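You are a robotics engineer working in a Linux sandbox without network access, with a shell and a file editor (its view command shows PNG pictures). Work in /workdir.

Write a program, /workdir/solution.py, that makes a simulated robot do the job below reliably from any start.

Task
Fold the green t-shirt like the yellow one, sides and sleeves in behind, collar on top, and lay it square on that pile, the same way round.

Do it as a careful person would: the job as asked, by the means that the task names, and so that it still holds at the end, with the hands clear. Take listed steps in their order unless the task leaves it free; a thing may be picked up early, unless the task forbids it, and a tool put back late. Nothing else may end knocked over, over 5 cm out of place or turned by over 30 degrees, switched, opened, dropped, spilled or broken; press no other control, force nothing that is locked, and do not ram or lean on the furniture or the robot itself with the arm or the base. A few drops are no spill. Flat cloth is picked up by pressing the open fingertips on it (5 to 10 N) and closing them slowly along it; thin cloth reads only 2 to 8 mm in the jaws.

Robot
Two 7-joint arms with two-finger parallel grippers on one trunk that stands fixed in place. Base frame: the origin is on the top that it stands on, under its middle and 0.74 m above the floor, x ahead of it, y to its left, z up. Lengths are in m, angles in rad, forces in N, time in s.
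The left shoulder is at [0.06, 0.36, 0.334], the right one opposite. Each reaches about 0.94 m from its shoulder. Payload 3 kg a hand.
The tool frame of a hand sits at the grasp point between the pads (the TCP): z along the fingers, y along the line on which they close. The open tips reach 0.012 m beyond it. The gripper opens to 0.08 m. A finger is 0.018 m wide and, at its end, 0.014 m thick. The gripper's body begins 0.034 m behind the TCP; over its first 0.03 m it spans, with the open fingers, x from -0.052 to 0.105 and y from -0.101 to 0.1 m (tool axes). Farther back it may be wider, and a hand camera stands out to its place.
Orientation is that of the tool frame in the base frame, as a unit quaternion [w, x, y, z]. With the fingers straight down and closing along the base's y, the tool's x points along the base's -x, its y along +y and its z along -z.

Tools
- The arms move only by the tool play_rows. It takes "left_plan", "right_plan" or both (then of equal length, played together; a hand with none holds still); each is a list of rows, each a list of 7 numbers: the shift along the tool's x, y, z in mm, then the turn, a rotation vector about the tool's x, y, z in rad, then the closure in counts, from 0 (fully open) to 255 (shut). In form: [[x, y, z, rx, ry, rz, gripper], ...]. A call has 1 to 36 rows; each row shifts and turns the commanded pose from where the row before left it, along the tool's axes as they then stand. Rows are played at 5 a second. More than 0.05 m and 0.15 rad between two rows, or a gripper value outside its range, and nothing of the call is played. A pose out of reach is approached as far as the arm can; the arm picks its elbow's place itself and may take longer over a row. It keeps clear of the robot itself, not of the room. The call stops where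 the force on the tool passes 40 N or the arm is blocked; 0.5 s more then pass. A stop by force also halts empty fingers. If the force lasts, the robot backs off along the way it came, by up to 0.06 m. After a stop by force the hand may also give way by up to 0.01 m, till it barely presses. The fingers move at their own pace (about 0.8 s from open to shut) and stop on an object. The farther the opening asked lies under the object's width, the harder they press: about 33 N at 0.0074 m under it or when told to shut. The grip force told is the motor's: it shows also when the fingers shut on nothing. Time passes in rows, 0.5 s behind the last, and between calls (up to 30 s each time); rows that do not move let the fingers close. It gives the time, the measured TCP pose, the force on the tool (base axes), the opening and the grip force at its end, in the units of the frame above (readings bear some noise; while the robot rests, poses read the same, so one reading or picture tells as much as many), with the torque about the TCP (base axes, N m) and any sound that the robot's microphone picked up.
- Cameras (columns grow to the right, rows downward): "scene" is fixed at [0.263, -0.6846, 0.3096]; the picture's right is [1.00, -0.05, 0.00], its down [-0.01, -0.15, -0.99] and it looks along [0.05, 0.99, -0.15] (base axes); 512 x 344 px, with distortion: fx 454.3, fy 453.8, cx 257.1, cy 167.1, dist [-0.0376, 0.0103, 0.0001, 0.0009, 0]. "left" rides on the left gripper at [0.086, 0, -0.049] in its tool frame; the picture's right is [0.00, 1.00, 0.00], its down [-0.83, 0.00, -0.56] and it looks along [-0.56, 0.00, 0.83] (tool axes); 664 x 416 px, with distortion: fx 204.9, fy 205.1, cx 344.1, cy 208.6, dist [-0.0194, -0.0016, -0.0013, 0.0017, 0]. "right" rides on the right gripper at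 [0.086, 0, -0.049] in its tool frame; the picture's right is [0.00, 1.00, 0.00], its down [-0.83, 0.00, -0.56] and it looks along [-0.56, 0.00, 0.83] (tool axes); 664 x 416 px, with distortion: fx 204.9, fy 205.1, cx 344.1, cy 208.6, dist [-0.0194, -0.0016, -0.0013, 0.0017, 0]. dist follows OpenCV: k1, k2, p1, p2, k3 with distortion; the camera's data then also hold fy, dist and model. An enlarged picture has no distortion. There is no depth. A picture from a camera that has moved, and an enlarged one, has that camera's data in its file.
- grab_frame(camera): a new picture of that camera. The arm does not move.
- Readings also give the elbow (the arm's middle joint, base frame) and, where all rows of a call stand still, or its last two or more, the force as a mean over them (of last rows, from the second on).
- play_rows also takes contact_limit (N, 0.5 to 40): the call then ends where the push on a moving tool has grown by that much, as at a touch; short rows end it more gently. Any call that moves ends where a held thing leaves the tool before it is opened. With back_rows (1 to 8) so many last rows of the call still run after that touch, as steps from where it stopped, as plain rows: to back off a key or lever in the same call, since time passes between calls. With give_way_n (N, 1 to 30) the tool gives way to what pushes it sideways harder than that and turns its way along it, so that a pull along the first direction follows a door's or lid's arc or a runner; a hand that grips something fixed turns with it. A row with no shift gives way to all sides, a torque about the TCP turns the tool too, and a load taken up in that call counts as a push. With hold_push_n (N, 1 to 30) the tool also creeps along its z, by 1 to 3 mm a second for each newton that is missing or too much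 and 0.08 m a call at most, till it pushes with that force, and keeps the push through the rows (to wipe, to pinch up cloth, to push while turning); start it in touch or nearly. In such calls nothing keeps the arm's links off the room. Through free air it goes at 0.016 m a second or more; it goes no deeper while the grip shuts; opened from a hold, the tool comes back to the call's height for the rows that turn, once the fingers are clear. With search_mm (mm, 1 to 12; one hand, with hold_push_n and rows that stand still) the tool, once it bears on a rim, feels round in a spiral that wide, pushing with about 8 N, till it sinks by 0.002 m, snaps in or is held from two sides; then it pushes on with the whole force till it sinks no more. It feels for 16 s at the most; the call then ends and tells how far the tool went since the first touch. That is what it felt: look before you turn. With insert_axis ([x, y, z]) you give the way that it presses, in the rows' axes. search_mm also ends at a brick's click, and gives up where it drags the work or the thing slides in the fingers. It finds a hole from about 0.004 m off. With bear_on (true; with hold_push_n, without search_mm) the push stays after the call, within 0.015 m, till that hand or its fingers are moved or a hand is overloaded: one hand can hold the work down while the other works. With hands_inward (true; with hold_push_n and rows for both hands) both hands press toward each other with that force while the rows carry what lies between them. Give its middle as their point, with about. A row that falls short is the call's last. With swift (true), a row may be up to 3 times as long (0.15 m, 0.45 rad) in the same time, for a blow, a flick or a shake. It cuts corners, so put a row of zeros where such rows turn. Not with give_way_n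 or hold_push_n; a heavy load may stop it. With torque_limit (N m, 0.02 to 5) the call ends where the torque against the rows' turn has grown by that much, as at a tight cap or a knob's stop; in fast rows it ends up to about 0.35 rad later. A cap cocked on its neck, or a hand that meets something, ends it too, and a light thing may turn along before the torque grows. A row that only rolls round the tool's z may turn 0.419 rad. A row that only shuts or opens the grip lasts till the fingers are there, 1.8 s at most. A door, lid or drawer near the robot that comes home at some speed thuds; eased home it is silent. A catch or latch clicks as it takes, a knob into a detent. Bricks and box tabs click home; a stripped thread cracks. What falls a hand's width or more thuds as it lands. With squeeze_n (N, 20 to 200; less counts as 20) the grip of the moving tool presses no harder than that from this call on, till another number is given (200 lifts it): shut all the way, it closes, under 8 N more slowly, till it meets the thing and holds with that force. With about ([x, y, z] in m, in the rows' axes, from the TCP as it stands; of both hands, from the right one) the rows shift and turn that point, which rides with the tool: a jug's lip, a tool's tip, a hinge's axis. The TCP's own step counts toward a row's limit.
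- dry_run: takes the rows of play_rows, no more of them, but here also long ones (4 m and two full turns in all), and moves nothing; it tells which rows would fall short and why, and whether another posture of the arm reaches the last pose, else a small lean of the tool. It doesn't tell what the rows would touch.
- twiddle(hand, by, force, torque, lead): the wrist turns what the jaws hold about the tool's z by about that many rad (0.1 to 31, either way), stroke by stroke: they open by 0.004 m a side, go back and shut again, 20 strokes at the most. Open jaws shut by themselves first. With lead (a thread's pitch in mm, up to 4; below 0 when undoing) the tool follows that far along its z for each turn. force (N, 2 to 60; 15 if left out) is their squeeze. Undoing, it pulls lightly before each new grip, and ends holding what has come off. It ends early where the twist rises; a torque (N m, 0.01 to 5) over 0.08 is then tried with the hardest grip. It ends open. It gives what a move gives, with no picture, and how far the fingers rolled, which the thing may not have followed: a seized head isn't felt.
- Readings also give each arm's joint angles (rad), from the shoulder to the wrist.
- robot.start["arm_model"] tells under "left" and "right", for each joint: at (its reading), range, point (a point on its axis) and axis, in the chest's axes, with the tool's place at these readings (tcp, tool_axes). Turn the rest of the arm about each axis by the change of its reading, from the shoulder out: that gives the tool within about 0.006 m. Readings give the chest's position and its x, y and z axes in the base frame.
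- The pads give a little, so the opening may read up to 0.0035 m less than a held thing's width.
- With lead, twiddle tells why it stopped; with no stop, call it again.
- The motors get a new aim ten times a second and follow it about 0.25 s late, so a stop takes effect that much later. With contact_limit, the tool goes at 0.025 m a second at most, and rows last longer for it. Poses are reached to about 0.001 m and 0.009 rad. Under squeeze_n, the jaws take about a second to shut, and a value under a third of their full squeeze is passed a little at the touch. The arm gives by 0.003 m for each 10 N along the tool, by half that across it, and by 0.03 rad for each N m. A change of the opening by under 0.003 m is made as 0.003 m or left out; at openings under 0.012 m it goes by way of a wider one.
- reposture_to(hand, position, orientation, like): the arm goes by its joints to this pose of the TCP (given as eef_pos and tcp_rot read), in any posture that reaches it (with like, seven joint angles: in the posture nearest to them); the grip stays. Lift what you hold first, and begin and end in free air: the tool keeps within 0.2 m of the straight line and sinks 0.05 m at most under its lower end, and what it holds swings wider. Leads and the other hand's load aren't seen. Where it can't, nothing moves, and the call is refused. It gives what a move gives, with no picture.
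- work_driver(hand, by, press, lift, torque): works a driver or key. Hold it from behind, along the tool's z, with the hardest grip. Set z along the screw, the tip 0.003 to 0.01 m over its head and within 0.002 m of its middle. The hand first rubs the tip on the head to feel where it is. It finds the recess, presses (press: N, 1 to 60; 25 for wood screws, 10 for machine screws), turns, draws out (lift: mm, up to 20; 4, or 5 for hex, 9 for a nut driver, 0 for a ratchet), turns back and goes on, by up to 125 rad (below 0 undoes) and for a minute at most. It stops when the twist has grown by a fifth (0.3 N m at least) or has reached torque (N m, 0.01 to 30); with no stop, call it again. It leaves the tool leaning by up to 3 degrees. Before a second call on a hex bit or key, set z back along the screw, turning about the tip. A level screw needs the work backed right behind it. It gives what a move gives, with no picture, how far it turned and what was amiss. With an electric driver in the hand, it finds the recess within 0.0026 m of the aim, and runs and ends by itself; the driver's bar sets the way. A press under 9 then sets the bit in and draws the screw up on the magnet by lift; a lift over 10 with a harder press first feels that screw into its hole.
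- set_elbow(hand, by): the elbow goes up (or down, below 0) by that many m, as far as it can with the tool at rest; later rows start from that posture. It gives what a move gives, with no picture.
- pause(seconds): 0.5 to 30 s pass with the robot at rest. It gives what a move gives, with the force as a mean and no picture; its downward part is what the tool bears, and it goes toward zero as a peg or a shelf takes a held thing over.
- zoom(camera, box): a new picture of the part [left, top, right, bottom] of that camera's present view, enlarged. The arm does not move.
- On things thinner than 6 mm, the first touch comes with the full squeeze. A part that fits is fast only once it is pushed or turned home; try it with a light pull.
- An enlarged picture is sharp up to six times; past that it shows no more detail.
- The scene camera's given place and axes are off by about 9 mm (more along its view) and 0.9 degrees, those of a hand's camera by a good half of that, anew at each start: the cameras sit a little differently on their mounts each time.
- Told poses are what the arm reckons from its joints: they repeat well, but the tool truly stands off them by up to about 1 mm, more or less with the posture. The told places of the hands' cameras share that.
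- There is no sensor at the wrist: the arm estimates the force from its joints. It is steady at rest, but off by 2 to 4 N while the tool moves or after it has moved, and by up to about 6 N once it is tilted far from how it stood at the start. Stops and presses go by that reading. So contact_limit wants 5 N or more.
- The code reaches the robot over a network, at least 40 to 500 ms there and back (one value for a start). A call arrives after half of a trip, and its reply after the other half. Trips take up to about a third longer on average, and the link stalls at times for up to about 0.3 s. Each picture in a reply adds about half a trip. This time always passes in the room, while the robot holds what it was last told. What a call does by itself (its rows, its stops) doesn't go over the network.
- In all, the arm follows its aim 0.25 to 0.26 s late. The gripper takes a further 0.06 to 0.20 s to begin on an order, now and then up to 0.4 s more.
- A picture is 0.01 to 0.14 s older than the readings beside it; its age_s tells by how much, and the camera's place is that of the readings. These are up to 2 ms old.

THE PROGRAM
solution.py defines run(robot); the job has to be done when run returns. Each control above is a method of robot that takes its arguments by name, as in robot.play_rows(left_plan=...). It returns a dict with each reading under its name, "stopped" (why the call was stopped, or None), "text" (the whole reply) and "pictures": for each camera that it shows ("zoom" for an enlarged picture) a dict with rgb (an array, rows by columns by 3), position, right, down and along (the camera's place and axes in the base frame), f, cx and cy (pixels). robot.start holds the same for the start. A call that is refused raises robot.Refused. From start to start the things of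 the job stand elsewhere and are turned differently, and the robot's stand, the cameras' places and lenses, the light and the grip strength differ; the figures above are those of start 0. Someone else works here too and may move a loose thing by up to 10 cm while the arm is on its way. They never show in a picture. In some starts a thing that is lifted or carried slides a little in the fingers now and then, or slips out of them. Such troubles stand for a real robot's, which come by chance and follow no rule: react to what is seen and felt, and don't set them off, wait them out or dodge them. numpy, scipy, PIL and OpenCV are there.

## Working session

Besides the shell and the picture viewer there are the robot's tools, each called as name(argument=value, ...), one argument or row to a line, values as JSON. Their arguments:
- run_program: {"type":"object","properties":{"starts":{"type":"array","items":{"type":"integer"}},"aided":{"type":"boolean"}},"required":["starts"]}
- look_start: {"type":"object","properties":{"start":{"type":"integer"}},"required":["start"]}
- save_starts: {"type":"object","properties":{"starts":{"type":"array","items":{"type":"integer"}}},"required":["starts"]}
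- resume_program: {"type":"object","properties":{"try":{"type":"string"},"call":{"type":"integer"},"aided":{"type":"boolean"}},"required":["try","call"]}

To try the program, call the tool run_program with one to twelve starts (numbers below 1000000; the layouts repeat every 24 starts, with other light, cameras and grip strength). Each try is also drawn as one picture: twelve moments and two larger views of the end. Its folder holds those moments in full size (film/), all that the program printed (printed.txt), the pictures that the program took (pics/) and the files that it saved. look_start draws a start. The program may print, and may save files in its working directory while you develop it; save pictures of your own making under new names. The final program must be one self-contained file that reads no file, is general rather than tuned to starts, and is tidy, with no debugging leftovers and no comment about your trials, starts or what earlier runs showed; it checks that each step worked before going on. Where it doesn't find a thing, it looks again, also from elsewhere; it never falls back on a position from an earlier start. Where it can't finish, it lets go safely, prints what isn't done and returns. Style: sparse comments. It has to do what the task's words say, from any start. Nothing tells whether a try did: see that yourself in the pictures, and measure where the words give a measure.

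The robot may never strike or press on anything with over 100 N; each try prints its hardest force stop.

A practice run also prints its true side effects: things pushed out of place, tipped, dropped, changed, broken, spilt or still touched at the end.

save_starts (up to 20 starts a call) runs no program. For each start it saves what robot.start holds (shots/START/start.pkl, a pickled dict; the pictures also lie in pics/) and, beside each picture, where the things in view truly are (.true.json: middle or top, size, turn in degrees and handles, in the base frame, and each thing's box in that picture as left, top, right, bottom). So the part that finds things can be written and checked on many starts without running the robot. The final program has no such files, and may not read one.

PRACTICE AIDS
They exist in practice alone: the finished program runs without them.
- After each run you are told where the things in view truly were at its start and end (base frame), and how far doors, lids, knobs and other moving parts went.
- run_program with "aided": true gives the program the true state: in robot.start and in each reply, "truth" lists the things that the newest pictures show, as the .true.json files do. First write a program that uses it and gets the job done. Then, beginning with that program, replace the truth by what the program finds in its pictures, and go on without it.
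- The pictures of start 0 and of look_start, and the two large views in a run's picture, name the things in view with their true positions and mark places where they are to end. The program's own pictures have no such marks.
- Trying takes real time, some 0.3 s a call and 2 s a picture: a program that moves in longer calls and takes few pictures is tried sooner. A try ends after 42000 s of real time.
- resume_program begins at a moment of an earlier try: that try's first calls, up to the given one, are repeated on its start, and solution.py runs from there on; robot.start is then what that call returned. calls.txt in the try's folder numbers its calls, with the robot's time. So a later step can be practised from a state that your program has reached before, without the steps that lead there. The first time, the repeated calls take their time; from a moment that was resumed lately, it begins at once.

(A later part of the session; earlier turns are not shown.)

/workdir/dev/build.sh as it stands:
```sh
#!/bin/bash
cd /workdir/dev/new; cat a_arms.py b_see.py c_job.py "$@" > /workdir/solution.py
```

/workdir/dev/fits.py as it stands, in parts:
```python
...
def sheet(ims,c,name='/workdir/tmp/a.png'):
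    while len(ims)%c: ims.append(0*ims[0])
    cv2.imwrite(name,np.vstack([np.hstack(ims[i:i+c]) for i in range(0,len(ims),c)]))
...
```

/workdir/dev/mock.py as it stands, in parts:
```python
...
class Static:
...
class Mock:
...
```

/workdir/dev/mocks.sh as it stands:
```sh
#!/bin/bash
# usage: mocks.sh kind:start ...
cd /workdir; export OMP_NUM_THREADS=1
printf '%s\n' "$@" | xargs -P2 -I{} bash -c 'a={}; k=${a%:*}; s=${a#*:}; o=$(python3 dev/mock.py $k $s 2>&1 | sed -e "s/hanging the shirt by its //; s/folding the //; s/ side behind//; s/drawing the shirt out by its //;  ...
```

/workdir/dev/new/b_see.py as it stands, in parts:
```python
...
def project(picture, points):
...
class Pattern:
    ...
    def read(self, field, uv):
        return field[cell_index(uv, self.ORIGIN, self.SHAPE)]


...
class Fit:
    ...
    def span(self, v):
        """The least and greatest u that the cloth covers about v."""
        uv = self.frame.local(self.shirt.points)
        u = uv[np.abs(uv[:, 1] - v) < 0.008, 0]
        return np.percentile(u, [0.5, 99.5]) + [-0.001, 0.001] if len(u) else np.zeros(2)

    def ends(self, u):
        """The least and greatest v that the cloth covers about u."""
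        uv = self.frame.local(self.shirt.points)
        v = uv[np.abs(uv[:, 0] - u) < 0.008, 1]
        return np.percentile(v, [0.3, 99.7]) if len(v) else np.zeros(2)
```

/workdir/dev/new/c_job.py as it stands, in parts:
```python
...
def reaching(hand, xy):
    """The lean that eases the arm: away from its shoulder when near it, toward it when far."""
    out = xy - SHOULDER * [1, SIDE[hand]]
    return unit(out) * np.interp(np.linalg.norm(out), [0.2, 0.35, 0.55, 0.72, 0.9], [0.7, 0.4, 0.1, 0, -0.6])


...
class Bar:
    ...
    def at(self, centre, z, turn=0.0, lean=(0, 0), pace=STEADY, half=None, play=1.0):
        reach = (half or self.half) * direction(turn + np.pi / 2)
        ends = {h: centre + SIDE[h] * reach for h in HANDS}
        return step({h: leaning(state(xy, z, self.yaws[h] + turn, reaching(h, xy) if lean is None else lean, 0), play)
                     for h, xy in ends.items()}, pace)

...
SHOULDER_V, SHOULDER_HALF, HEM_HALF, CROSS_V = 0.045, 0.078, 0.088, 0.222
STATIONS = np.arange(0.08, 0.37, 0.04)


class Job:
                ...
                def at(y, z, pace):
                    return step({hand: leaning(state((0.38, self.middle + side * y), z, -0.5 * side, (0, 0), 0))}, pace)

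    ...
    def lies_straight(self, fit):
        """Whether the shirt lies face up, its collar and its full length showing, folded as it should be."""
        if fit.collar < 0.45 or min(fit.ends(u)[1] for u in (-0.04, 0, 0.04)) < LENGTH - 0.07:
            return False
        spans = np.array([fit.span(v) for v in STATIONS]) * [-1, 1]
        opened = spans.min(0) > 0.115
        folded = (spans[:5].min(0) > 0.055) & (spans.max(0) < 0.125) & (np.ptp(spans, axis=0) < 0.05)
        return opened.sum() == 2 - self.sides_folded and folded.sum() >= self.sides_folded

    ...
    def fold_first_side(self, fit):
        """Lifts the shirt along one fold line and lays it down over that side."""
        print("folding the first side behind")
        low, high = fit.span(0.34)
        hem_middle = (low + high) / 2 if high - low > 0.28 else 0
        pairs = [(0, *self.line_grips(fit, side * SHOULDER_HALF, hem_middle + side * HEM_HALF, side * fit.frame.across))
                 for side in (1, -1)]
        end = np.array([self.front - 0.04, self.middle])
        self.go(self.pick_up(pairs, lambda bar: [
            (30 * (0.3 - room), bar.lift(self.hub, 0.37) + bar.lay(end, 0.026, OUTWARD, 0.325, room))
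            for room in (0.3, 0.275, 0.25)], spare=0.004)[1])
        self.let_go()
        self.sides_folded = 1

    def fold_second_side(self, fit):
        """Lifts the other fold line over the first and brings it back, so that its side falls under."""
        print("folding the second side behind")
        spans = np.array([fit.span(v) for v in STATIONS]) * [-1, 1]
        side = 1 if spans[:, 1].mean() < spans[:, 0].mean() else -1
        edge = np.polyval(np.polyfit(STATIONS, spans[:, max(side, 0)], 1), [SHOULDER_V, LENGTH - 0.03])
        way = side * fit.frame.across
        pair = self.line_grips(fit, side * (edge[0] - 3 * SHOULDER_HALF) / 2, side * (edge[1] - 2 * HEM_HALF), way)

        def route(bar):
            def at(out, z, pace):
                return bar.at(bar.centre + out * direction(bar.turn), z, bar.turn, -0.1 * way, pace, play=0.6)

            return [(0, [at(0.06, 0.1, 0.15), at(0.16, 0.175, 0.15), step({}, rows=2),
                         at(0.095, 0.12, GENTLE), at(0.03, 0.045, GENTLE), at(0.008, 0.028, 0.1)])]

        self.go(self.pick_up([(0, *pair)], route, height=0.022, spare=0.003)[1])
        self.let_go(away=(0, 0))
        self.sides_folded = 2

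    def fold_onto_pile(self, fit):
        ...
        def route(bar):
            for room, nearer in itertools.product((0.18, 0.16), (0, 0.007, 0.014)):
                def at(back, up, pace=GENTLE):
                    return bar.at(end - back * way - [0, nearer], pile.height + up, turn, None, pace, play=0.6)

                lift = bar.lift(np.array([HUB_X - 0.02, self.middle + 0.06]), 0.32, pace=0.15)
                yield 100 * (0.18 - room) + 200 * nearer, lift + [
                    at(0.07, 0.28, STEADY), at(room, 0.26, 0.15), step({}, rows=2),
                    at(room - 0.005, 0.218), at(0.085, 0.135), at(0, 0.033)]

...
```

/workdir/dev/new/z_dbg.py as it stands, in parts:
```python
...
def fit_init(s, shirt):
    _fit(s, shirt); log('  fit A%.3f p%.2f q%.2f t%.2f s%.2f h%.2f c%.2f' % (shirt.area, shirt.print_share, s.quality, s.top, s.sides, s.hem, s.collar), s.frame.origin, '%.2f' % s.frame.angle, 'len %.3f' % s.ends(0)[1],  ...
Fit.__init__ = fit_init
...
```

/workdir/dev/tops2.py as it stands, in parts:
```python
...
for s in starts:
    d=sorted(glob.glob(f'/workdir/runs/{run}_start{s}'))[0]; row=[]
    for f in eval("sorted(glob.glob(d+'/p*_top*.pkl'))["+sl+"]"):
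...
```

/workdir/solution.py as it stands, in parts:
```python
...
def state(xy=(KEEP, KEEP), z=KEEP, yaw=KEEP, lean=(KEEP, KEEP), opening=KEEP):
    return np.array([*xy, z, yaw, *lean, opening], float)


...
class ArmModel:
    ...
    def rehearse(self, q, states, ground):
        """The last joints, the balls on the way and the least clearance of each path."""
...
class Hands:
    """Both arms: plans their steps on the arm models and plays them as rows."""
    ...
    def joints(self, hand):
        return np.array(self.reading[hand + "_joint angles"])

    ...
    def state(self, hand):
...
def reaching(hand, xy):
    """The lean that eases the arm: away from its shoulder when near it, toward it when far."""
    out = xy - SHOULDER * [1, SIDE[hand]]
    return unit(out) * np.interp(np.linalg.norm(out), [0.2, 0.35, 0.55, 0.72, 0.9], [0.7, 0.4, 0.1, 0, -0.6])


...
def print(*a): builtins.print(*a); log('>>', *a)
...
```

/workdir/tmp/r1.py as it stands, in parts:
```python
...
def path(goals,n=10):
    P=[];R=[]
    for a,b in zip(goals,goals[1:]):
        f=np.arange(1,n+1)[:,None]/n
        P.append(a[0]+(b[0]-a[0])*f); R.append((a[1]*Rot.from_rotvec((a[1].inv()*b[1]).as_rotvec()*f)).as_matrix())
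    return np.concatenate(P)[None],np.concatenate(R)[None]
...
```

View /workdir/tmp/a.png

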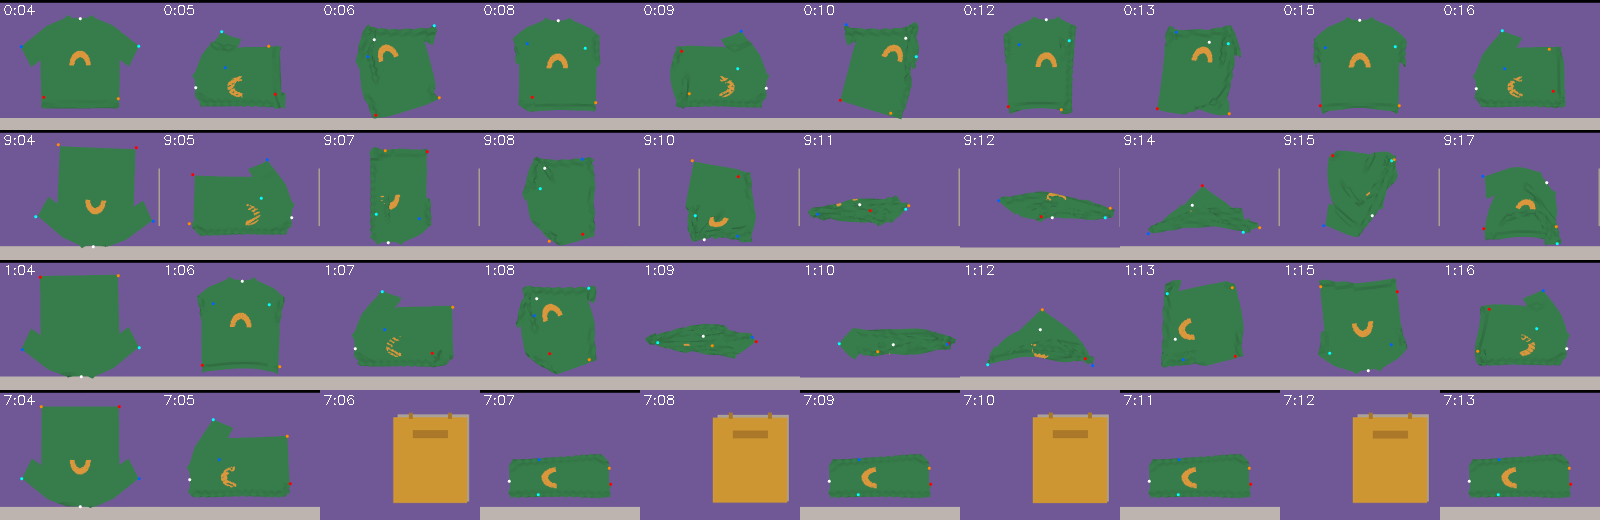

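```bash
cd /workdir; grep -n "def draw" -A16 dev/cloth.py; cat > tmp/dbg2.py <<'E'
import sys,os,pickle,importlib.util,numpy as np
sys.path.insert(0,'/workdir/dev'); import mock as M
os.chdir('/workdir/tmp')
sp=importlib.util.spec_from_file_location('sol','/workdir/solution.py'); S=importlib.util.module_from_spec(sp); sp.loader.exec_module(S)
m=M.Mock(S,7,M.Static(3)); H=S.Hands(m)
for y in (0.47,0.456):
  for z in (0.075,0.09):
    print('y',y,'z',z)
    for lx in (0.2,0,-0.2,-0.4,-0.6):
        row=[]
        for ly in (-0.3,-0.45,-0.6,-0.75,-0.9,-1.05):
            g=S.state((0.411,y),z,np.pi/2,(lx,ly),0); a=S.state((0.4,0),0.32,np.pi/2,(0,0),0); b=S.state((0.23,y),0.3,np.pi/2,(-0.1,-0.35),0)
            way=np.r_[np.linspace(H.state('right'),a,10),np.linspace(a,b,8),np.linspace(b,g,6)]
            q,balls,mg=H.model['right'].rehearse(H.joints('right')[None],way[None],lambda xy:0.042)
            row.append('%6.3f(%d)'%(mg.min(),mg[0].argmin()))
        print('  lx',lx,*row)
print(S.reaching('right',np.array([0.411,0.47])))
E
python3 tmp/dbg2.py
```

```text
74:    def draw(s,im,proj,pic):
75-        P=proj(s.x); X=s.x[s.T]; N=np.cross(X[:,1]-X[:,0],X[:,2]-X[:,0]); N/=np.linalg.norm(N,axis=1,keepdims=True)+1e-12
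76-        d=X.mean(1)-pic['position']; front=(N*d).sum(1)*s.sign<0
77-        key=s.land[s.T].mean(1)+1000*np.maximum(0,X[:,:,2].mean(1)-s.ground(X.mean(1))-0.012) if pic['along'][2]<-0.8 else -np.linalg.norm(d,axis=1)
78-        PP=np.einsum('nk,nkj->nj',s.pb,P[s.T[s.pt]]); rad=np.abs(pic['f']*0.002/np.linalg.norm(d,axis=1)); rank=np.argsort(np.argsort(key)); ids=np.full(im.shape[:2],-1,np.int32)
79-        for t in np.argsort(key):
80-            k=0.75+0.25*abs(N[t,2]); q=np.round(P[s.T[t]]*16).astype(np.int32); cv2.fillConvexPoly(im,q,(55*k,125*k,75*k),8,4); cv2.fillConvexPoly(ids,q,int(t),8,4)
81-        for t,q in zip(s.pt,PP):
82-            u,v=np.round(q).astype(int)
83-            if front[t] and 0<=v<im.shape[0] and 0<=u<im.shape[1] and ids[v,u]>=0 and np.linalg.norm(s.uv[s.T[ids[v,u]]].mean(0)-s.uv[s.T[t]].mean(0))<0.03: cv2.circle(im,tuple(np.round(q*16).astype(int)),int(rad[t]*16),(220,150,60),-1,8,4)
84-    def at(s,uv): return s.x[np.argmin(np.linalg.norm(s.uv-uv,axis=1))].round(3).tolist()
85-    def truth(s): return {'name':'green t-shirt','own_corners':[s.at(p) for p in([-0.155,0.415],[0.155,0.415],[0.235,0.125],[-0.235,0.125])],'neck':s.at([0,0.013]),'lies_open':0}
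y 0.47 z 0.075
  lx 0.2 -0.587(0) -0.404(0) -0.369(0) -0.145(0) -0.058(6) -0.084(6)
  lx 0 -0.433(0) -0.238(0) -0.216(0) -0.029(6) -0.058(6) -0.086(6)
  lx -0.2 -0.336(0) -0.128(0)  0.003(6) -0.028(6) -0.057(6) -0.096(0)
  lx -0.4 -0.317(0) -0.054(0)  0.002(6) -0.028(6) -0.055(6) -0.178(0)
  lx -0.6 -0.166(0) -0.043(0) -0.000(6) -0.029(6) -0.056(6) -0.085(6)
y 0.47 z 0.09
  lx 0.2 -0.571(0) -0.392(0) -0.183(0) -0.099(0) -0.027(6) -0.054(6)
  lx 0 -0.443(0) -0.232(0) -0.091(0)  0.002(6) -0.028(6) -0.055(6)
  lx -0.2 -0.296(0) -0.109(0)  0.024(1)  0.002(6) -0.027(6) -0.052(6)
  lx -0.4 -0.269(0) -0.069(0)  0.030(1)  0.002(6) -0.025(6) -0.063(0)
  lx -0.6 -0.140(0)  0.010(0)  0.030(6)  0.001(6) -0.027(6) -0.052(6)
y 0.456 z 0.075
  lx 0.2 -0.448(0) -0.257(0) -0.145(0) -0.028(6) -0.057(6) -0.083(6)
  lx 0 -0.453(0) -0.247(0)  0.003(6) -0.028(6) -0.057(6) -0.083(6)
  lx -0.2 -0.259(0)  0.013(0)  0.003(6) -0.028(6) -0.056(6) -0.080(6)
  lx -0.4 -0.243(0)  0.031(1)  0.002(6) -0.028(6) -0.055(6) -0.078(6)
  lx -0.6 -0.087(0)  0.007(6) -0.000(6) -0.029(6) -0.057(6) -0.082(6)
y 0.456 z 0.09
  lx 0.2 -0.437(0) -0.240(0) -0.126(0)  0.002(6) -0.027(6) -0.053(6)
  lx 0 -0.431(0) -0.270(0)  0.029(1)  0.002(6) -0.027(6) -0.053(6)
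  lx -0.2 -0.161(0)  0.027(1)  0.033(6)  0.002(6) -0.026(6) -0.050(6)
  lx -0.4 -0.235(0)  0.035(1)  0.032(6)  0.002(6) -0.026(6) -0.049(6)
  lx -0.6 -0.015(0)  0.037(6)  0.030(6)  0.001(6) -0.027(6) -0.051(6)
[-0.234 -0.553]
```

```bash
cd /workdir; sed -i 's/key=s.land\[s.T\].mean(1)+1000/key=s.land[s.T].mean(1)+0.5*front+1000/' dev/cloth.py; python3 - <<'E'
p='dev/new/c_job.py'; s=open(p).read()
def rep(a,b):
    global s
    assert s.count(a)==1,(a,s.count(a)); s=s.replace(a,b)
rep("[0.7, 0.4, 0.1, 0, -0.6]","[0.7, 0.4, 0.1, 0, -0.65]")
rep("at(0.085, 0.135), at(0, 0.033)]","at(0.085, 0.135), at(0, 0.033 + nearer)]")
rep('''        spans = np.array([fit.span(v) for v in STATIONS]) * [-1, 1]
        opened''','''        spans = fit.spans()[1]
        opened''')
rep('''        spans = np.array([fit.span(v) for v in STATIONS]) * [-1, 1]
        side =''','''        stations, spans = fit.spans()
        side =''')
rep("np.polyfit(STATIONS, spans","np.polyfit(stations, spans")
rep("STATIONS = np.arange(0.08, 0.37, 0.04)\n","")
rep("low, high = fit.span(0.34)","low, high = fit.span(0.31)")
open(p,'w').write(s)
p='dev/new/b_see.py'; s=open(p).read()
rep('''    def ends(self, u):''','''    def spans(self):
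        """Places down the shirt, and how far the cloth reaches to either side at each."""
        stations = np.linspace(0.08, max(self.ends(0)[1] - 0.05, 0.2), 8)
        return stations, np.array([self.span(v) for v in stations]) * [-1, 1]

    def ends(self, u):''')
open(p,'w').write(s)
p='dev/new/z_dbg.py'; s=open(p).read()
rep("np.array([s.span(v) for v in STATIONS]).T","s.spans()[1].T")
open(p,'w').write(s)
E
dev/build.sh z_dbg.py; dev/mocks.sh far:7 near:31 far:9 near:11 far:3 near:0 down:1 hemfar:2 heap:4 heap:13
```

```text
== far:7: first;second;pile;edges off the pile's by [0.004 0.032 0.008 0.006] size [0.194 0.202];not done: it is not square on the pile;start 7 sim 92 real 11 ;
  find_pile [0.322 0.535] a 0.001 h 0.046 size 0.228 0.194 err [-0.001 -0.001  0.003] front 0.520
   infeasible:  repos 1
== near:31: first;second;pile;edges off the pile's by [-0.002  0.012  0.01   0.006] size [0.2  0.22];done: the shirt lies folded on the pile;start 31 sim 96 real 12 ;
  find_pile [0.321 0.535] a 0.000 h 0.046 size 0.232 0.196 err [-0.001  0.002  0.013] front 0.516
   infeasible:  repos 2
== far:9: first;second;pile;edges off the pile's by [-0.006  0.026  0.006  0.01 ] size [0.202 0.208];not done: it is not square on the pile;start 9 sim 91 real 11 ;
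  find_pile [0.32  0.335] a 0.001 h 0.046 size 0.224 0.188 err [-0.001  0.004 -0.006] front 0.516
   infeasible:  repos 1
== near:11: first;second;pile;edges off the pile's by [-0.005  0.026 -0.006  0.008] size [0.189 0.208];not done: it is not square on the pile;start 11 sim 93 real 12 ;
  find_pile [0.323 0.334] a 0.001 h 0.046 size 0.236 0.198 err [-0.008 -0.     0.018] front 0.518
   infeasible:  repos 2
== far:3: first;second;pile;edges off the pile's by [-0.011  0.022 -0.002  0.002] size [0.199 0.206];done: the shirt lies folded on the pile;start 3 sim 91 real 11 ;
  find_pile [0.321 0.435] a 0.002 h 0.046 size 0.230 0.196 err [ 0.013 -0.011  0.009] front 0.520
   infeasible:  repos 1
== down:1: hem;first;second;pile;edges off the pile's by [-0.006  0.025 -0.01   0.008] size [0.186 0.21 ];not done: it is not square on the pile;start 1 sim 118 real 16 ;
  find_pile [0.321 0.435] a -0.001 h 0.046 size 0.232 0.196 err [-0.004 -0.001  0.008] front 0.518
   infeasible:  repos 2
== near:0: first;top;hem;top;hem;top;hem;tips;top;not done: the shirt is not folded and not on the pile;start 0 sim 307 real 42 ;
  find_pile [0.321 0.435] a -0.001 h 0.046 size 0.234 0.196 err [ 0.001 -0.001  0.012] front 0.516
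   infeasible:  repos 6
== hemfar:2: hem;first;second;pile;edges off the pile's by [-0.004  0.023  0.004  0.006] size [0.198 0.21 ];done: the shirt lies folded on the pile;start 2 sim 114 real 15 ;
  find_pile [0.321 0.435] a 0.000 h 0.046 size 0.230 0.194 err [ 0.003 -0.001  0.001] front 0.518
   infeasible:  repos 1
== heap:4: tips;top;hem;first;second;pile;edges off the pile's by [-0.001  0.018 -0.007  0.   ] size [0.184 0.208];done: the shirt lies folded on the pile;start 4 sim 183 real 24 ;
  find_pile [0.322 0.433] a 0.001 h 0.046 size 0.236 0.200 err [0.001 0.004 0.021] front 0.516
   infeasible:  repos 3
== heap:13: tips;top;hem;top;hem;first;second;pile;edges off the pile's by [-0.018  0.024 -0.002  0.004] size [0.208 0.204];done: the shirt lies folded on the pile;start 13 sim 261 real 35 ;
  find_pile [0.321 0.335] a 0.000 h 0.046 size 0.232 0.198 err [ 0.016 -0.009  0.014] front 0.516
   infeasible:  repos 5
```

run_program(
  starts=[0,1,2,3,4,5,7,9,10,11,14,22],
  aided=true,
)

```text
start 0: the program ran to its end; ended at 294 s after 93 calls; force stops 0; side effects: none; picture: runs/018_start0/film.png
truly, at the start (base frame, m): green t-shirt middle [0.217, 0.018, 0.022], its own corners (two of the hem, then the upper outer ends) [[0.268, 0.04, 0.003], [0.212, 0.013, 0.002], [0.185, 0.081, 0.001], [0.258, -0.098, 0.002]], the middle of its top edge [0.17, -0.016, 0.002], 22% lying open; folded yellow t-shirt middle [0.319, 0.435, 0.031], turned 91.0 degrees; folded cream t-shirt middle [0.32, 0.443, 0.01], turned 89.0 degrees
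truly, at the end (base frame, m): green t-shirt middle [0.329, 0.437, 0.057], its own corners (two of the hem, then the upper outer ends) [[0.254, 0.37, 0.046], [0.272, 0.535, 0.033], [0.291, 0.418, 0.048], [0.259, 0.474, 0.061]], the middle of its top edge [0.223, 0.423, 0.043], 29% lying open; folded yellow t-shirt middle [0.319, 0.435, 0.031], turned 91.0 degrees; folded cream t-shirt middle [0.32, 0.443, 0.01], turned 89.0 degrees
drawing the shirt out by its tips
hanging the shirt by its top
hanging the shirt by its hem
folding the first side behind
folding the second side behind
folding the shirt across and onto the pile
edges off the pile's by [-0.012 -0.003  0.018  0.005] size [0.211 0.226]
done: the shirt lies folded on the pile

start 1: the program ran to its end; ended at 268 s after 95 calls; force stops 2, the hardest at 61 N; side effects: none; picture: runs/018_start1/film.png
truly, at the start (base frame, m): green t-shirt middle [0.287, 0.081, 0.022], its own corners (two of the hem, then the upper outer ends) [[0.34, 0.098, 0.003], [0.282, 0.076, 0.002], [0.262, 0.147, 0.001], [0.315, -0.038, 0.002]], the middle of its top edge [0.236, 0.053, 0.002], 22% lying open; folded yellow t-shirt middle [0.319, 0.435, 0.031], turned 91.0 degrees; folded cream t-shirt middle [0.32, 0.443, 0.01], turned 89.0 degrees
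truly, at the end (base frame, m): green t-shirt middle [0.331, 0.434, 0.056], its own corners (two of the hem, then the upper outer ends) [[0.246, 0.373, 0.046], [0.236, 0.491, 0.06], [0.292, 0.41, 0.053], [0.275, 0.463, 0.057]], the middle of its top edge [0.22, 0.423, 0.043], 28% lying open; folded yellow t-shirt middle [0.319, 0.435, 0.031], turned 91.0 degrees; folded cream t-shirt middle [0.32, 0.443, 0.01], turned 89.0 degrees
drawing the shirt out by its tips
hanging the shirt by its top
hanging the shirt by its hem
folding the first side behind
folding the second side behind
folding the shirt across and onto the pile
edges off the pile's by [-0.02  -0.002  0.011  0.006] size [0.212 0.225]
done: the shirt lies folded on the pile

start 2: the program ran to its end; ended at 262 s after 90 calls; force stops 1, the hardest at 46 N; side effects: none; picture: runs/018_start2/film.png
truly, at the start (base frame, m): green t-shirt middle [0.321, 0.067, 0.022], its own corners (two of the hem, then the upper outer ends) [[0.362, 0.105, 0.003], [0.319, 0.06, 0.002], [0.271, 0.116, 0.001], [0.398, -0.029, 0.002]], the middle of its top edge [0.288, 0.02, 0.002], 22% lying open; folded yellow t-shirt middle [0.319, 0.435, 0.031], turned 91.0 degrees; folded cream t-shirt middle [0.32, 0.443, 0.01], turned 89.0 degrees
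truly, at the end (base frame, m): green t-shirt middle [0.341, 0.438, 0.057], its own corners (two of the hem, then the upper outer ends) [[0.258, 0.374, 0.053], [0.237, 0.511, 0.055], [0.305, 0.414, 0.046], [0.274, 0.453, 0.057]], the middle of its top edge [0.238, 0.435, 0.043], 27% lying open; folded yellow t-shirt middle [0.319, 0.435, 0.031], turned 91.0 degrees; folded cream t-shirt middle [0.32, 0.443, 0.01], turned 89.0 degrees
drawing the shirt out by its tips
hanging the shirt by its top
hanging the shirt by its hem
folding the first side behind
folding the second side behind
folding the shirt across and onto the pile
edges off the pile's by [-0.015  0.012  0.017  0.01 ] size [0.215 0.216]
done: the shirt lies folded on the pile

start 3: the program ran to its end; ended at 253 s after 89 calls; force stops 2, the hardest at 53 N; side effects: none; picture: runs/018_start3/film.png
truly, at the start (base frame, m): green t-shirt middle [0.267, -0.006, 0.022], its own corners (two of the hem, then the upper outer ends) [[0.321, 0.008, 0.003], [0.262, -0.01, 0.002], [0.247, 0.061, 0.001], [0.289, -0.127, 0.001]], the middle of its top edge [0.216, -0.031, 0.002], 22% lying open; folded yellow t-shirt middle [0.319, 0.435, 0.031], turned 91.0 degrees; folded cream t-shirt middle [0.32, 0.443, 0.01], turned 89.0 degrees
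truly, at the end (base frame, m): green t-shirt middle [0.343, 0.433, 0.058], its own corners (two of the hem, then the upper outer ends) [[0.287, 0.331, 0.002], [0.245, 0.497, 0.045], [0.33, 0.432, 0.047], [0.269, 0.439, 0.048]], the middle of its top edge [0.233, 0.441, 0.043], 28% lying open; folded yellow t-shirt middle [0.319, 0.435, 0.031], turned 91.0 degrees; folded cream t-shirt middle [0.32, 0.443, 0.01], turned 89.0 degrees
drawing the shirt out by its tips
hanging the shirt by its top
hanging the shirt by its hem
folding the first side behind
folding the second side behind
folding the shirt across and onto the pile
edges off the pile's by [-0.023  0.009  0.007  0.013] size [0.211 0.222]
done: the shirt lies folded on the pile

start 4: the program ran to its end; ended at 253 s after 95 calls; force stops 1, the hardest at 54 N; side effects: none; picture: runs/018_start4/film.png
truly, at the start (base frame, m): green t-shirt middle [0.274, 0.058, 0.022], its own corners (two of the hem, then the upper outer ends) [[0.329, 0.066, 0.003], [0.269, 0.054, 0.002], [0.26, 0.127, 0.001], [0.284, -0.064, 0.002]], the middle of its top edge [0.22, 0.038, 0.002], 22% lying open; folded yellow t-shirt middle [0.319, 0.435, 0.031], turned 91.0 degrees; folded cream t-shirt middle [0.32, 0.443, 0.01], turned 89.0 degrees
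truly, at the end (base frame, m): green t-shirt middle [0.331, 0.434, 0.055], its own corners (two of the hem, then the upper outer ends) [[0.258, 0.32, 0.025], [0.23, 0.484, 0.048], [0.287, 0.425, 0.047], [0.263, 0.446, 0.054]], the middle of its top edge [0.222, 0.422, 0.043], 29% lying open; folded yellow t-shirt middle [0.319, 0.435, 0.031], turned 91.0 degrees; folded cream t-shirt middle [0.32, 0.443, 0.01], turned 89.0 degrees
drawing the shirt out by its tips
hanging the shirt by its top
hanging the shirt by its hem
folding the first side behind
folding the second side behind
folding the shirt across and onto the pile
edges off the pile's by [-0.017 -0.004  0.016  0.005] size [0.214 0.225]
done: the shirt lies folded on the pile

start 5: the program ran to its end; ended at 385 s after 129 calls; force stops 0; side effects: none; picture: runs/018_start5/film.png
truly, at the start (base frame, m): green t-shirt middle [0.297, 0.069, 0.022], its own corners (two of the hem, then the upper outer ends) [[0.344, 0.099, 0.003], [0.294, 0.063, 0.002], [0.256, 0.126, 0.001], [0.356, -0.039, 0.002]], the middle of its top edge [0.256, 0.028, 0.002], 22% lying open; folded yellow t-shirt middle [0.319, 0.435, 0.031], turned 91.0 degrees; folded cream t-shirt middle [0.32, 0.443, 0.01], turned 89.0 degrees
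truly, at the end (base frame, m): green t-shirt middle [0.274, 0.014, 0.012], its own corners (two of the hem, then the upper outer ends) [[0.346, 0.041, 0.002], [0.179, 0.159, 0.005], [0.447, 0.143, 0.006], [0.127, -0.138, 0.016]], the middle of its top edge [0.371, -0.076, 0.018], 47% lying open; folded yellow t-shirt middle [0.319, 0.435, 0.031], turned 91.0 degrees; folded cream t-shirt middle [0.32, 0.443, 0.01], turned 89.0 degrees
drawing the shirt out by its tips
hanging the shirt by its top
hanging the shirt by its hem
folding the first side behind
folding the second side behind
folding the shirt across and onto the pile
setback: a move was cut short
drawing the shirt out by its tips
hanging the shirt by its top
not done: the shirt is not folded and not on the pile

start 7: the program ran to its end; ended at 241 s after 103 calls; force stops 6, the hardest at 68 N; side effects: none; picture: runs/018_start7/film.png
truly, at the start (base frame, m): green t-shirt middle [0.251, 0.119, 0.022], its own corners (two of the hem, then the upper outer ends) [[0.301, 0.144, 0.003], [0.247, 0.113, 0.002], [0.216, 0.18, 0.001], [0.299, 0.006, 0.002]], the middle of its top edge [0.206, 0.083, 0.002], 22% lying open; folded yellow t-shirt middle [0.319, 0.535, 0.031], turned 91.0 degrees; folded cream t-shirt middle [0.319, 0.544, 0.01], turned 89.0 degrees
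truly, at the end (base frame, m): green t-shirt middle [0.386, 0.561, 0.058], its own corners (two of the hem, then the upper outer ends) [[0.327, 0.5, 0.045], [0.27, 0.619, 0.043], [0.36, 0.538, 0.051], [0.316, 0.581, 0.066]], the middle of its top edge [0.29, 0.535, 0.044], 23% lying open; folded yellow t-shirt middle [0.318, 0.535, 0.031], turned 91.0 degrees; folded cream t-shirt middle [0.319, 0.543, 0.01], turned 89.0 degrees
drawing the shirt out by its tips
hanging the shirt by its top
hanging the shirt by its hem
folding the first side behind
folding the second side behind
folding the shirt across and onto the pile
setback: a move was cut short
setback: the yellow shirt is not in view
setback: the yellow shirt is not in view
setback: the yellow shirt is not in view
setback: the yellow shirt is not in view
setback: the yellow shirt is not in view
setback: the yellow shirt is not in view
setback: the yellow shirt is not in view
setback: the yellow shirt is not in view
setback: the yellow shirt is not in view
setback: the yellow shirt is not in view
setback: the yellow shirt is not in view
not done: the shirt is not folded and not on the pile

start 9: the program ran to its end; ended at 285 s after 129 calls; force stops 0; side effects: none; picture: runs/018_start9/film.png
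truly, at the start (base frame, m): green t-shirt middle [0.22, -0.069, 0.022], its own corners (two of the hem, then the upper outer ends) [[0.264, -0.035, 0.003], [0.217, -0.076, 0.002], [0.174, -0.016, 0.001], [0.288, -0.172, 0.002]], the middle of its top edge [0.183, -0.114, 0.002], 22% lying open
truly, at the end (base frame, m): green t-shirt middle [0.308, -0.069, 0.004], its own corners (two of the hem, then the upper outer ends) [[0.118, 0.097, 0.018], [0.31, 0.148, 0.002], [0.544, -0.085, -0.05], [0.129, -0.222, 0.001]], the middle of its top edge [0.377, -0.241, 0.002], 84% lying open; folded yellow t-shirt middle [0.319, 0.335, 0.031], turned 91.0 degrees; folded cream t-shirt middle [0.32, 0.343, 0.01], turned 89.0 degrees
drawing the shirt out by its tips
setback: the arms cannot get there
drawing the shirt out by its tips
setback: the arms cannot get there
drawing the shirt out by its tips
setback: the arms cannot get there
drawing the shirt out by its tips
hanging the shirt by its top
hanging the shirt by its top
setback: a move was cut short
hanging the shirt by its top
setback: a move was cut short
hanging the shirt by its top
setback: a move was cut short
hanging the shirt by its top
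setback: a move was cut short
hanging the shirt by its top
setback: a move was cut short
hanging the shirt by its top
setback: a move was cut short
hanging the shirt by its top
setback: a move was cut short
hanging the shirt by its top
setback: a move was cut short
hanging the shirt by its top
setback: a move was cut short
not done: the shirt is not folded and not on the pile

start 10: the program ran to its end; ended at 271 s after 92 calls; force stops 1, the hardest at 54 N; side effects: none; picture: runs/018_start10/film.png
truly, at the start (base frame, m): green t-shirt middle [0.273, 0.108, 0.022], its own corners (two of the hem, then the upper outer ends) [[0.319, 0.139, 0.003], [0.269, 0.101, 0.002], [0.23, 0.164, 0.001], [0.335, 0.002, 0.002]], the middle of its top edge [0.233, 0.066, 0.002], 22% lying open; folded yellow t-shirt middle [0.319, 0.435, 0.031], turned 91.0 degrees; folded cream t-shirt middle [0.32, 0.443, 0.01], turned 89.0 degrees
truly, at the end (base frame, m): green t-shirt middle [0.353, 0.441, 0.06], its own corners (two of the hem, then the upper outer ends) [[0.286, 0.316, 0.025], [0.252, 0.526, 0.046], [0.321, 0.397, 0.054], [0.296, 0.416, 0.048]], the middle of its top edge [0.248, 0.463, 0.043], 28% lying open; folded yellow t-shirt middle [0.319, 0.435, 0.031], turned 91.0 degrees; folded cream t-shirt middle [0.32, 0.443, 0.01], turned 89.0 degrees
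drawing the shirt out by its tips
hanging the shirt by its top
hanging the shirt by its hem
folding the first side behind
folding the second side behind
folding the shirt across and onto the pile
edges off the pile's by [-0.024  0.022  0.027  0.02 ] size [0.233 0.216]
not done: it is not square on the pile

start 11: the program ran to its end; ended at 304 s after 102 calls; force stops 0; side effects: none; picture: runs/018_start11/film.png
truly, at the start (base frame, m): green t-shirt middle [0.323, -0.104, 0.022], its own corners (two of the hem, then the upper outer ends) [[0.376, -0.086, 0.003], [0.319, -0.11, 0.002], [0.296, -0.04, 0.001], [0.356, -0.223, 0.001]], the middle of its top edge [0.274, -0.135, 0.002], 22% lying open
truly, at the end (base frame, m): green t-shirt middle [0.379, -0.173, 0.025], its own corners (two of the hem, then the upper outer ends) [[0.381, -0.05, 0.002], [0.449, -0.118, 0.002], [0.35, -0.287, 0.001], [0.324, -0.206, 0.025]], the middle of its top edge [0.323, -0.248, 0.01], 23% lying open; folded yellow t-shirt middle [0.318, 0.335, 0.031], turned 91.0 degrees; folded cream t-shirt middle [0.319, 0.344, 0.01], turned 89.0 degrees
drawing the shirt out by its tips
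setback: a move was cut short
drawing the shirt out by its tips
setback: a move was cut short
drawing the shirt out by its tips
setback: a move was cut short
drawing the shirt out by its tips
setback: a move was cut short
drawing the shirt out by its tips
setback: a move was cut short
not done: the shirt is not folded and not on the pile

start 14: the program ran to its end; ended at 306 s after 122 calls; force stops 3, the hardest at 53 N; side effects: none; picture: runs/018_start14/film.png
truly, at the start (base frame, m): green t-shirt middle [0.294, 0.079, 0.022], its own corners (two of the hem, then the upper outer ends) [[0.341, 0.108, 0.003], [0.291, 0.073, 0.002], [0.253, 0.136, 0.001], [0.352, -0.03, 0.002]], the middle of its top edge [0.253, 0.038, 0.002], 22% lying open; folded yellow t-shirt middle [0.319, 0.435, 0.031], turned 91.0 degrees; folded cream t-shirt middle [0.32, 0.443, 0.01], turned 89.0 degrees
truly, at the end (base frame, m): green t-shirt middle [0.402, -0.004, 0.009], its own corners (two of the hem, then the upper outer ends) [[0.434, 0.222, 0.002], [0.356, 0.201, 0.002], [0.438, -0.099, 0.005], [0.416, -0.103, 0.015]], the middle of its top edge [0.393, -0.2, 0.002], 48% lying open; folded yellow t-shirt middle [0.319, 0.435, 0.031], turned 91.0 degrees; folded cream t-shirt middle [0.32, 0.443, 0.01], turned 89.0 degrees
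drawing the shirt out by its tips
hanging the shirt by its top
hanging the shirt by its hem
folding the first side behind
folding the second side behind
folding the shirt across and onto the pile
setback: a move was cut short
folding the shirt across and onto the pile
setback: a move was cut short
folding the shirt across and onto the pile
setback: a move was cut short
folding the shirt across and onto the pile
setback: a move was cut short
folding the shirt across and onto the pile
setback: a move was cut short
folding the shirt across and onto the pile
setback: a move was cut short
folding the shirt across and onto the pile
setback: a move was cut short
folding the shirt across and onto the pile
setback: a move was cut short
not done: the shirt is not folded and not on the pile

start 22: the program ran to its end; ended at 316 s after 138 calls; force stops 4, the hardest at 58 N; side effects: none; picture: runs/018_start22/film.png
truly, at the start (base frame, m): green t-shirt middle [0.281, 0.091, 0.022], its own corners (two of the hem, then the upper outer ends) [[0.335, 0.105, 0.003], [0.276, 0.086, 0.002], [0.26, 0.158, 0.001], [0.303, -0.03, 0.002]], the middle of its top edge [0.23, 0.065, 0.002], 22% lying open; folded yellow t-shirt middle [0.319, 0.435, 0.031], turned 91.0 degrees; folded cream t-shirt middle [0.32, 0.443, 0.01], turned 89.0 degrees
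truly, at the end (base frame, m): green t-shirt middle [0.398, -0.002, 0.008], its own corners (two of the hem, then the upper outer ends) [[0.432, 0.206, 0.013], [0.351, 0.209, 0.002], [0.442, -0.093, 0.005], [0.339, -0.109, 0.001]], the middle of its top edge [0.391, -0.2, 0.002], 48% lying open; folded yellow t-shirt middle [0.319, 0.435, 0.031], turned 91.0 degrees; folded cream t-shirt middle [0.319, 0.443, 0.01], turned 89.0 degrees
drawing the shirt out by its tips
hanging the shirt by its top
hanging the shirt by its hem
folding the first side behind
folding the second side behind
folding the shirt across and onto the pile
setback: a move was cut short
folding the shirt across and onto the pile
setback: a move was cut short
folding the shirt across and onto the pile
setback: a move was cut short
folding the shirt across and onto the pile
setback: a move was cut short
folding the shirt across and onto the pile
setback: a move was cut short
folding the shirt across and onto the pile
setback: a move was cut short
folding the shirt across and onto the pile
setback: a move was cut short
folding the shirt across and onto the pile
setback: a move was cut short
folding the shirt across and onto the pile
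setback: a move was cut short
folding the shirt across and onto the pile
setback: a move was cut short
not done: the shirt is not folded and not on the pile
```

```bash
cd /workdir; ls runs/018_start0; python3 dev/tops2.py 018 0,1,2,3,4,10 3: 0.52 10
```

```text
calls.txt
film
film.png
log.txt
p01_wide.pkl
p02_top.pkl
p03_top.pkl
p04_top.pkl
p05_top.pkl
p06_top.pkl
p07_scene.pkl
p08_top.pkl
p09_top.pkl
p10_scene.pkl
p11_top.pkl
p12_top.pkl
p13_top.pkl
p14_top.pkl
p15_top.pkl
pics
printed.txt
solution.py
```

View /workdir/tmp/a.png

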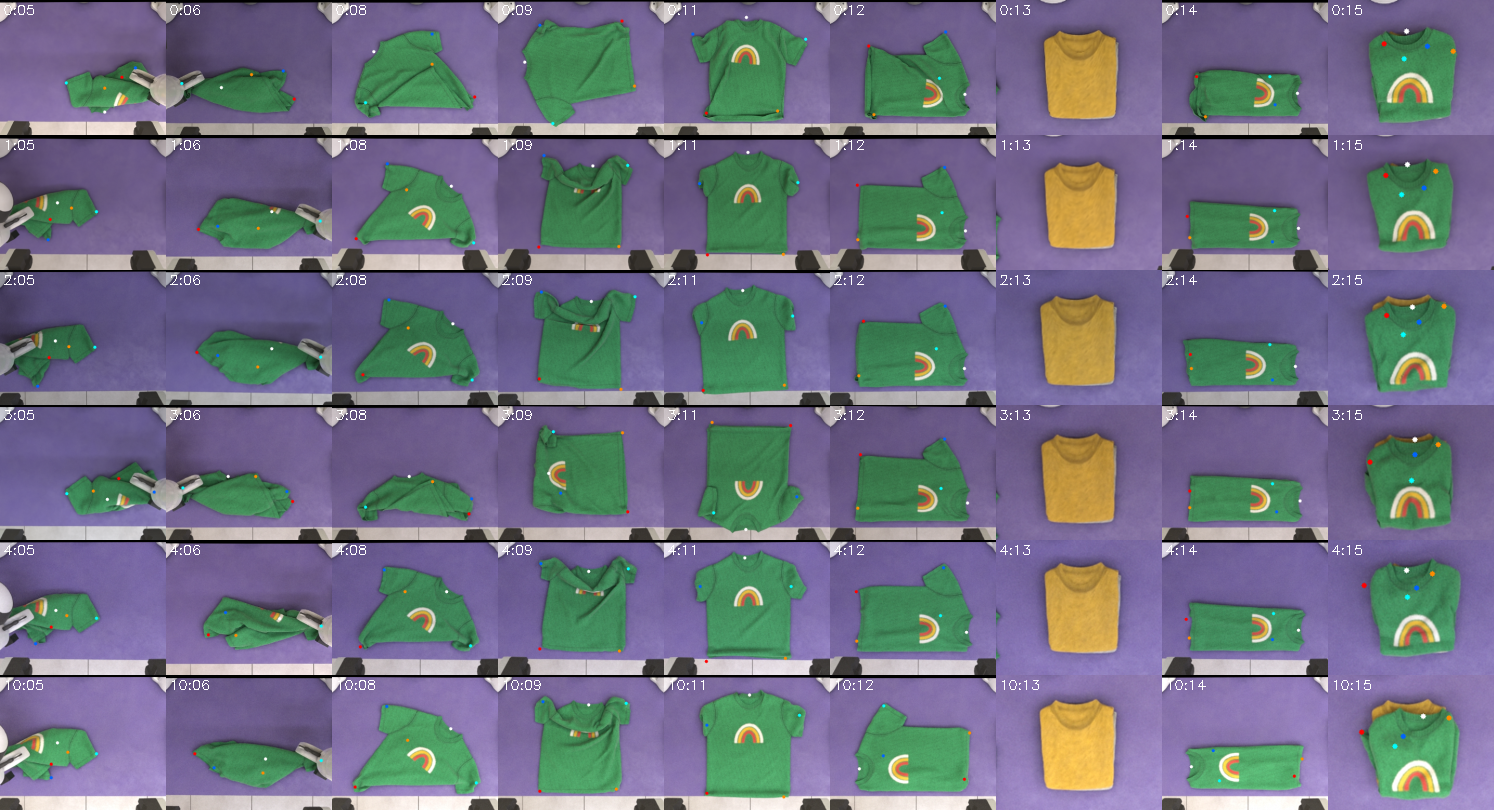

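```bash
cd /workdir; for s in 0 1 2 3 4 5 7 9 10 11 14 22; do echo -n "$s: "; grep -o "t=[0-9.]* real=[0-9]*" runs/018_start$s/log.txt | tail -1; done; cat > dev/ends.py <<'E'
import sys,glob,cv2,numpy as np,pickle
sys.path.insert(0,'/workdir/dev')
from fits import *
# usage: ends.py RUN starts  -> last top picture + last scene film frame
run=sys.argv[1]; ims=[]
for s in sys.argv[2].split(','):
    d=f'/workdir/runs/{run}_start{s}'; fs=sorted(glob.glob(d+'/p*_top.pkl'))
    p,t=pickle.load(open(fs[-1],'rb')); c=np.array(p['position'][:2]); k=0.00085
    X,Y=np.meshgrid(c[0]+np.arange(-0.16,0.16,k),c[1]+np.arange(-0.16,0.16,k),indexing='ij')
    uv=project(p,np.dstack([X,Y,0*X+0.05])).astype(np.float32); im=cv2.remap(p['rgb'],uv[...,0],uv[...,1],cv2.INTER_CUBIC)[:,:,::-1].copy()
    cv2.rectangle(im,(int((0.16-0.0945)/k),int((0.16-0.117)/k)),(int((0.16+0.0945)/k),int((0.16+0.112)/k)),(255,255,255),1); cv2.putText(im,s,(4,18),0,0.6,(255,255,255),2); ims.append(im)
sheet(ims,min(4,len(ims)))
E
python3 dev/ends.py 018 0,1,2,3,4,10,7
```

```text
0: t=294.3 real=6876
1: t=267.8 real=6590
2: t=261.8 real=6289
3: t=252.8 real=5904
4: t=253.4 real=6078
5: t=385.4 real=8979
7: t=241.1 real=5708
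9: t=284.6 real=5294
10: t=270.7 real=6862
11: t=303.3 real=7393
14: t=306.1 real=5935
22: t=316.4 real=5191
```

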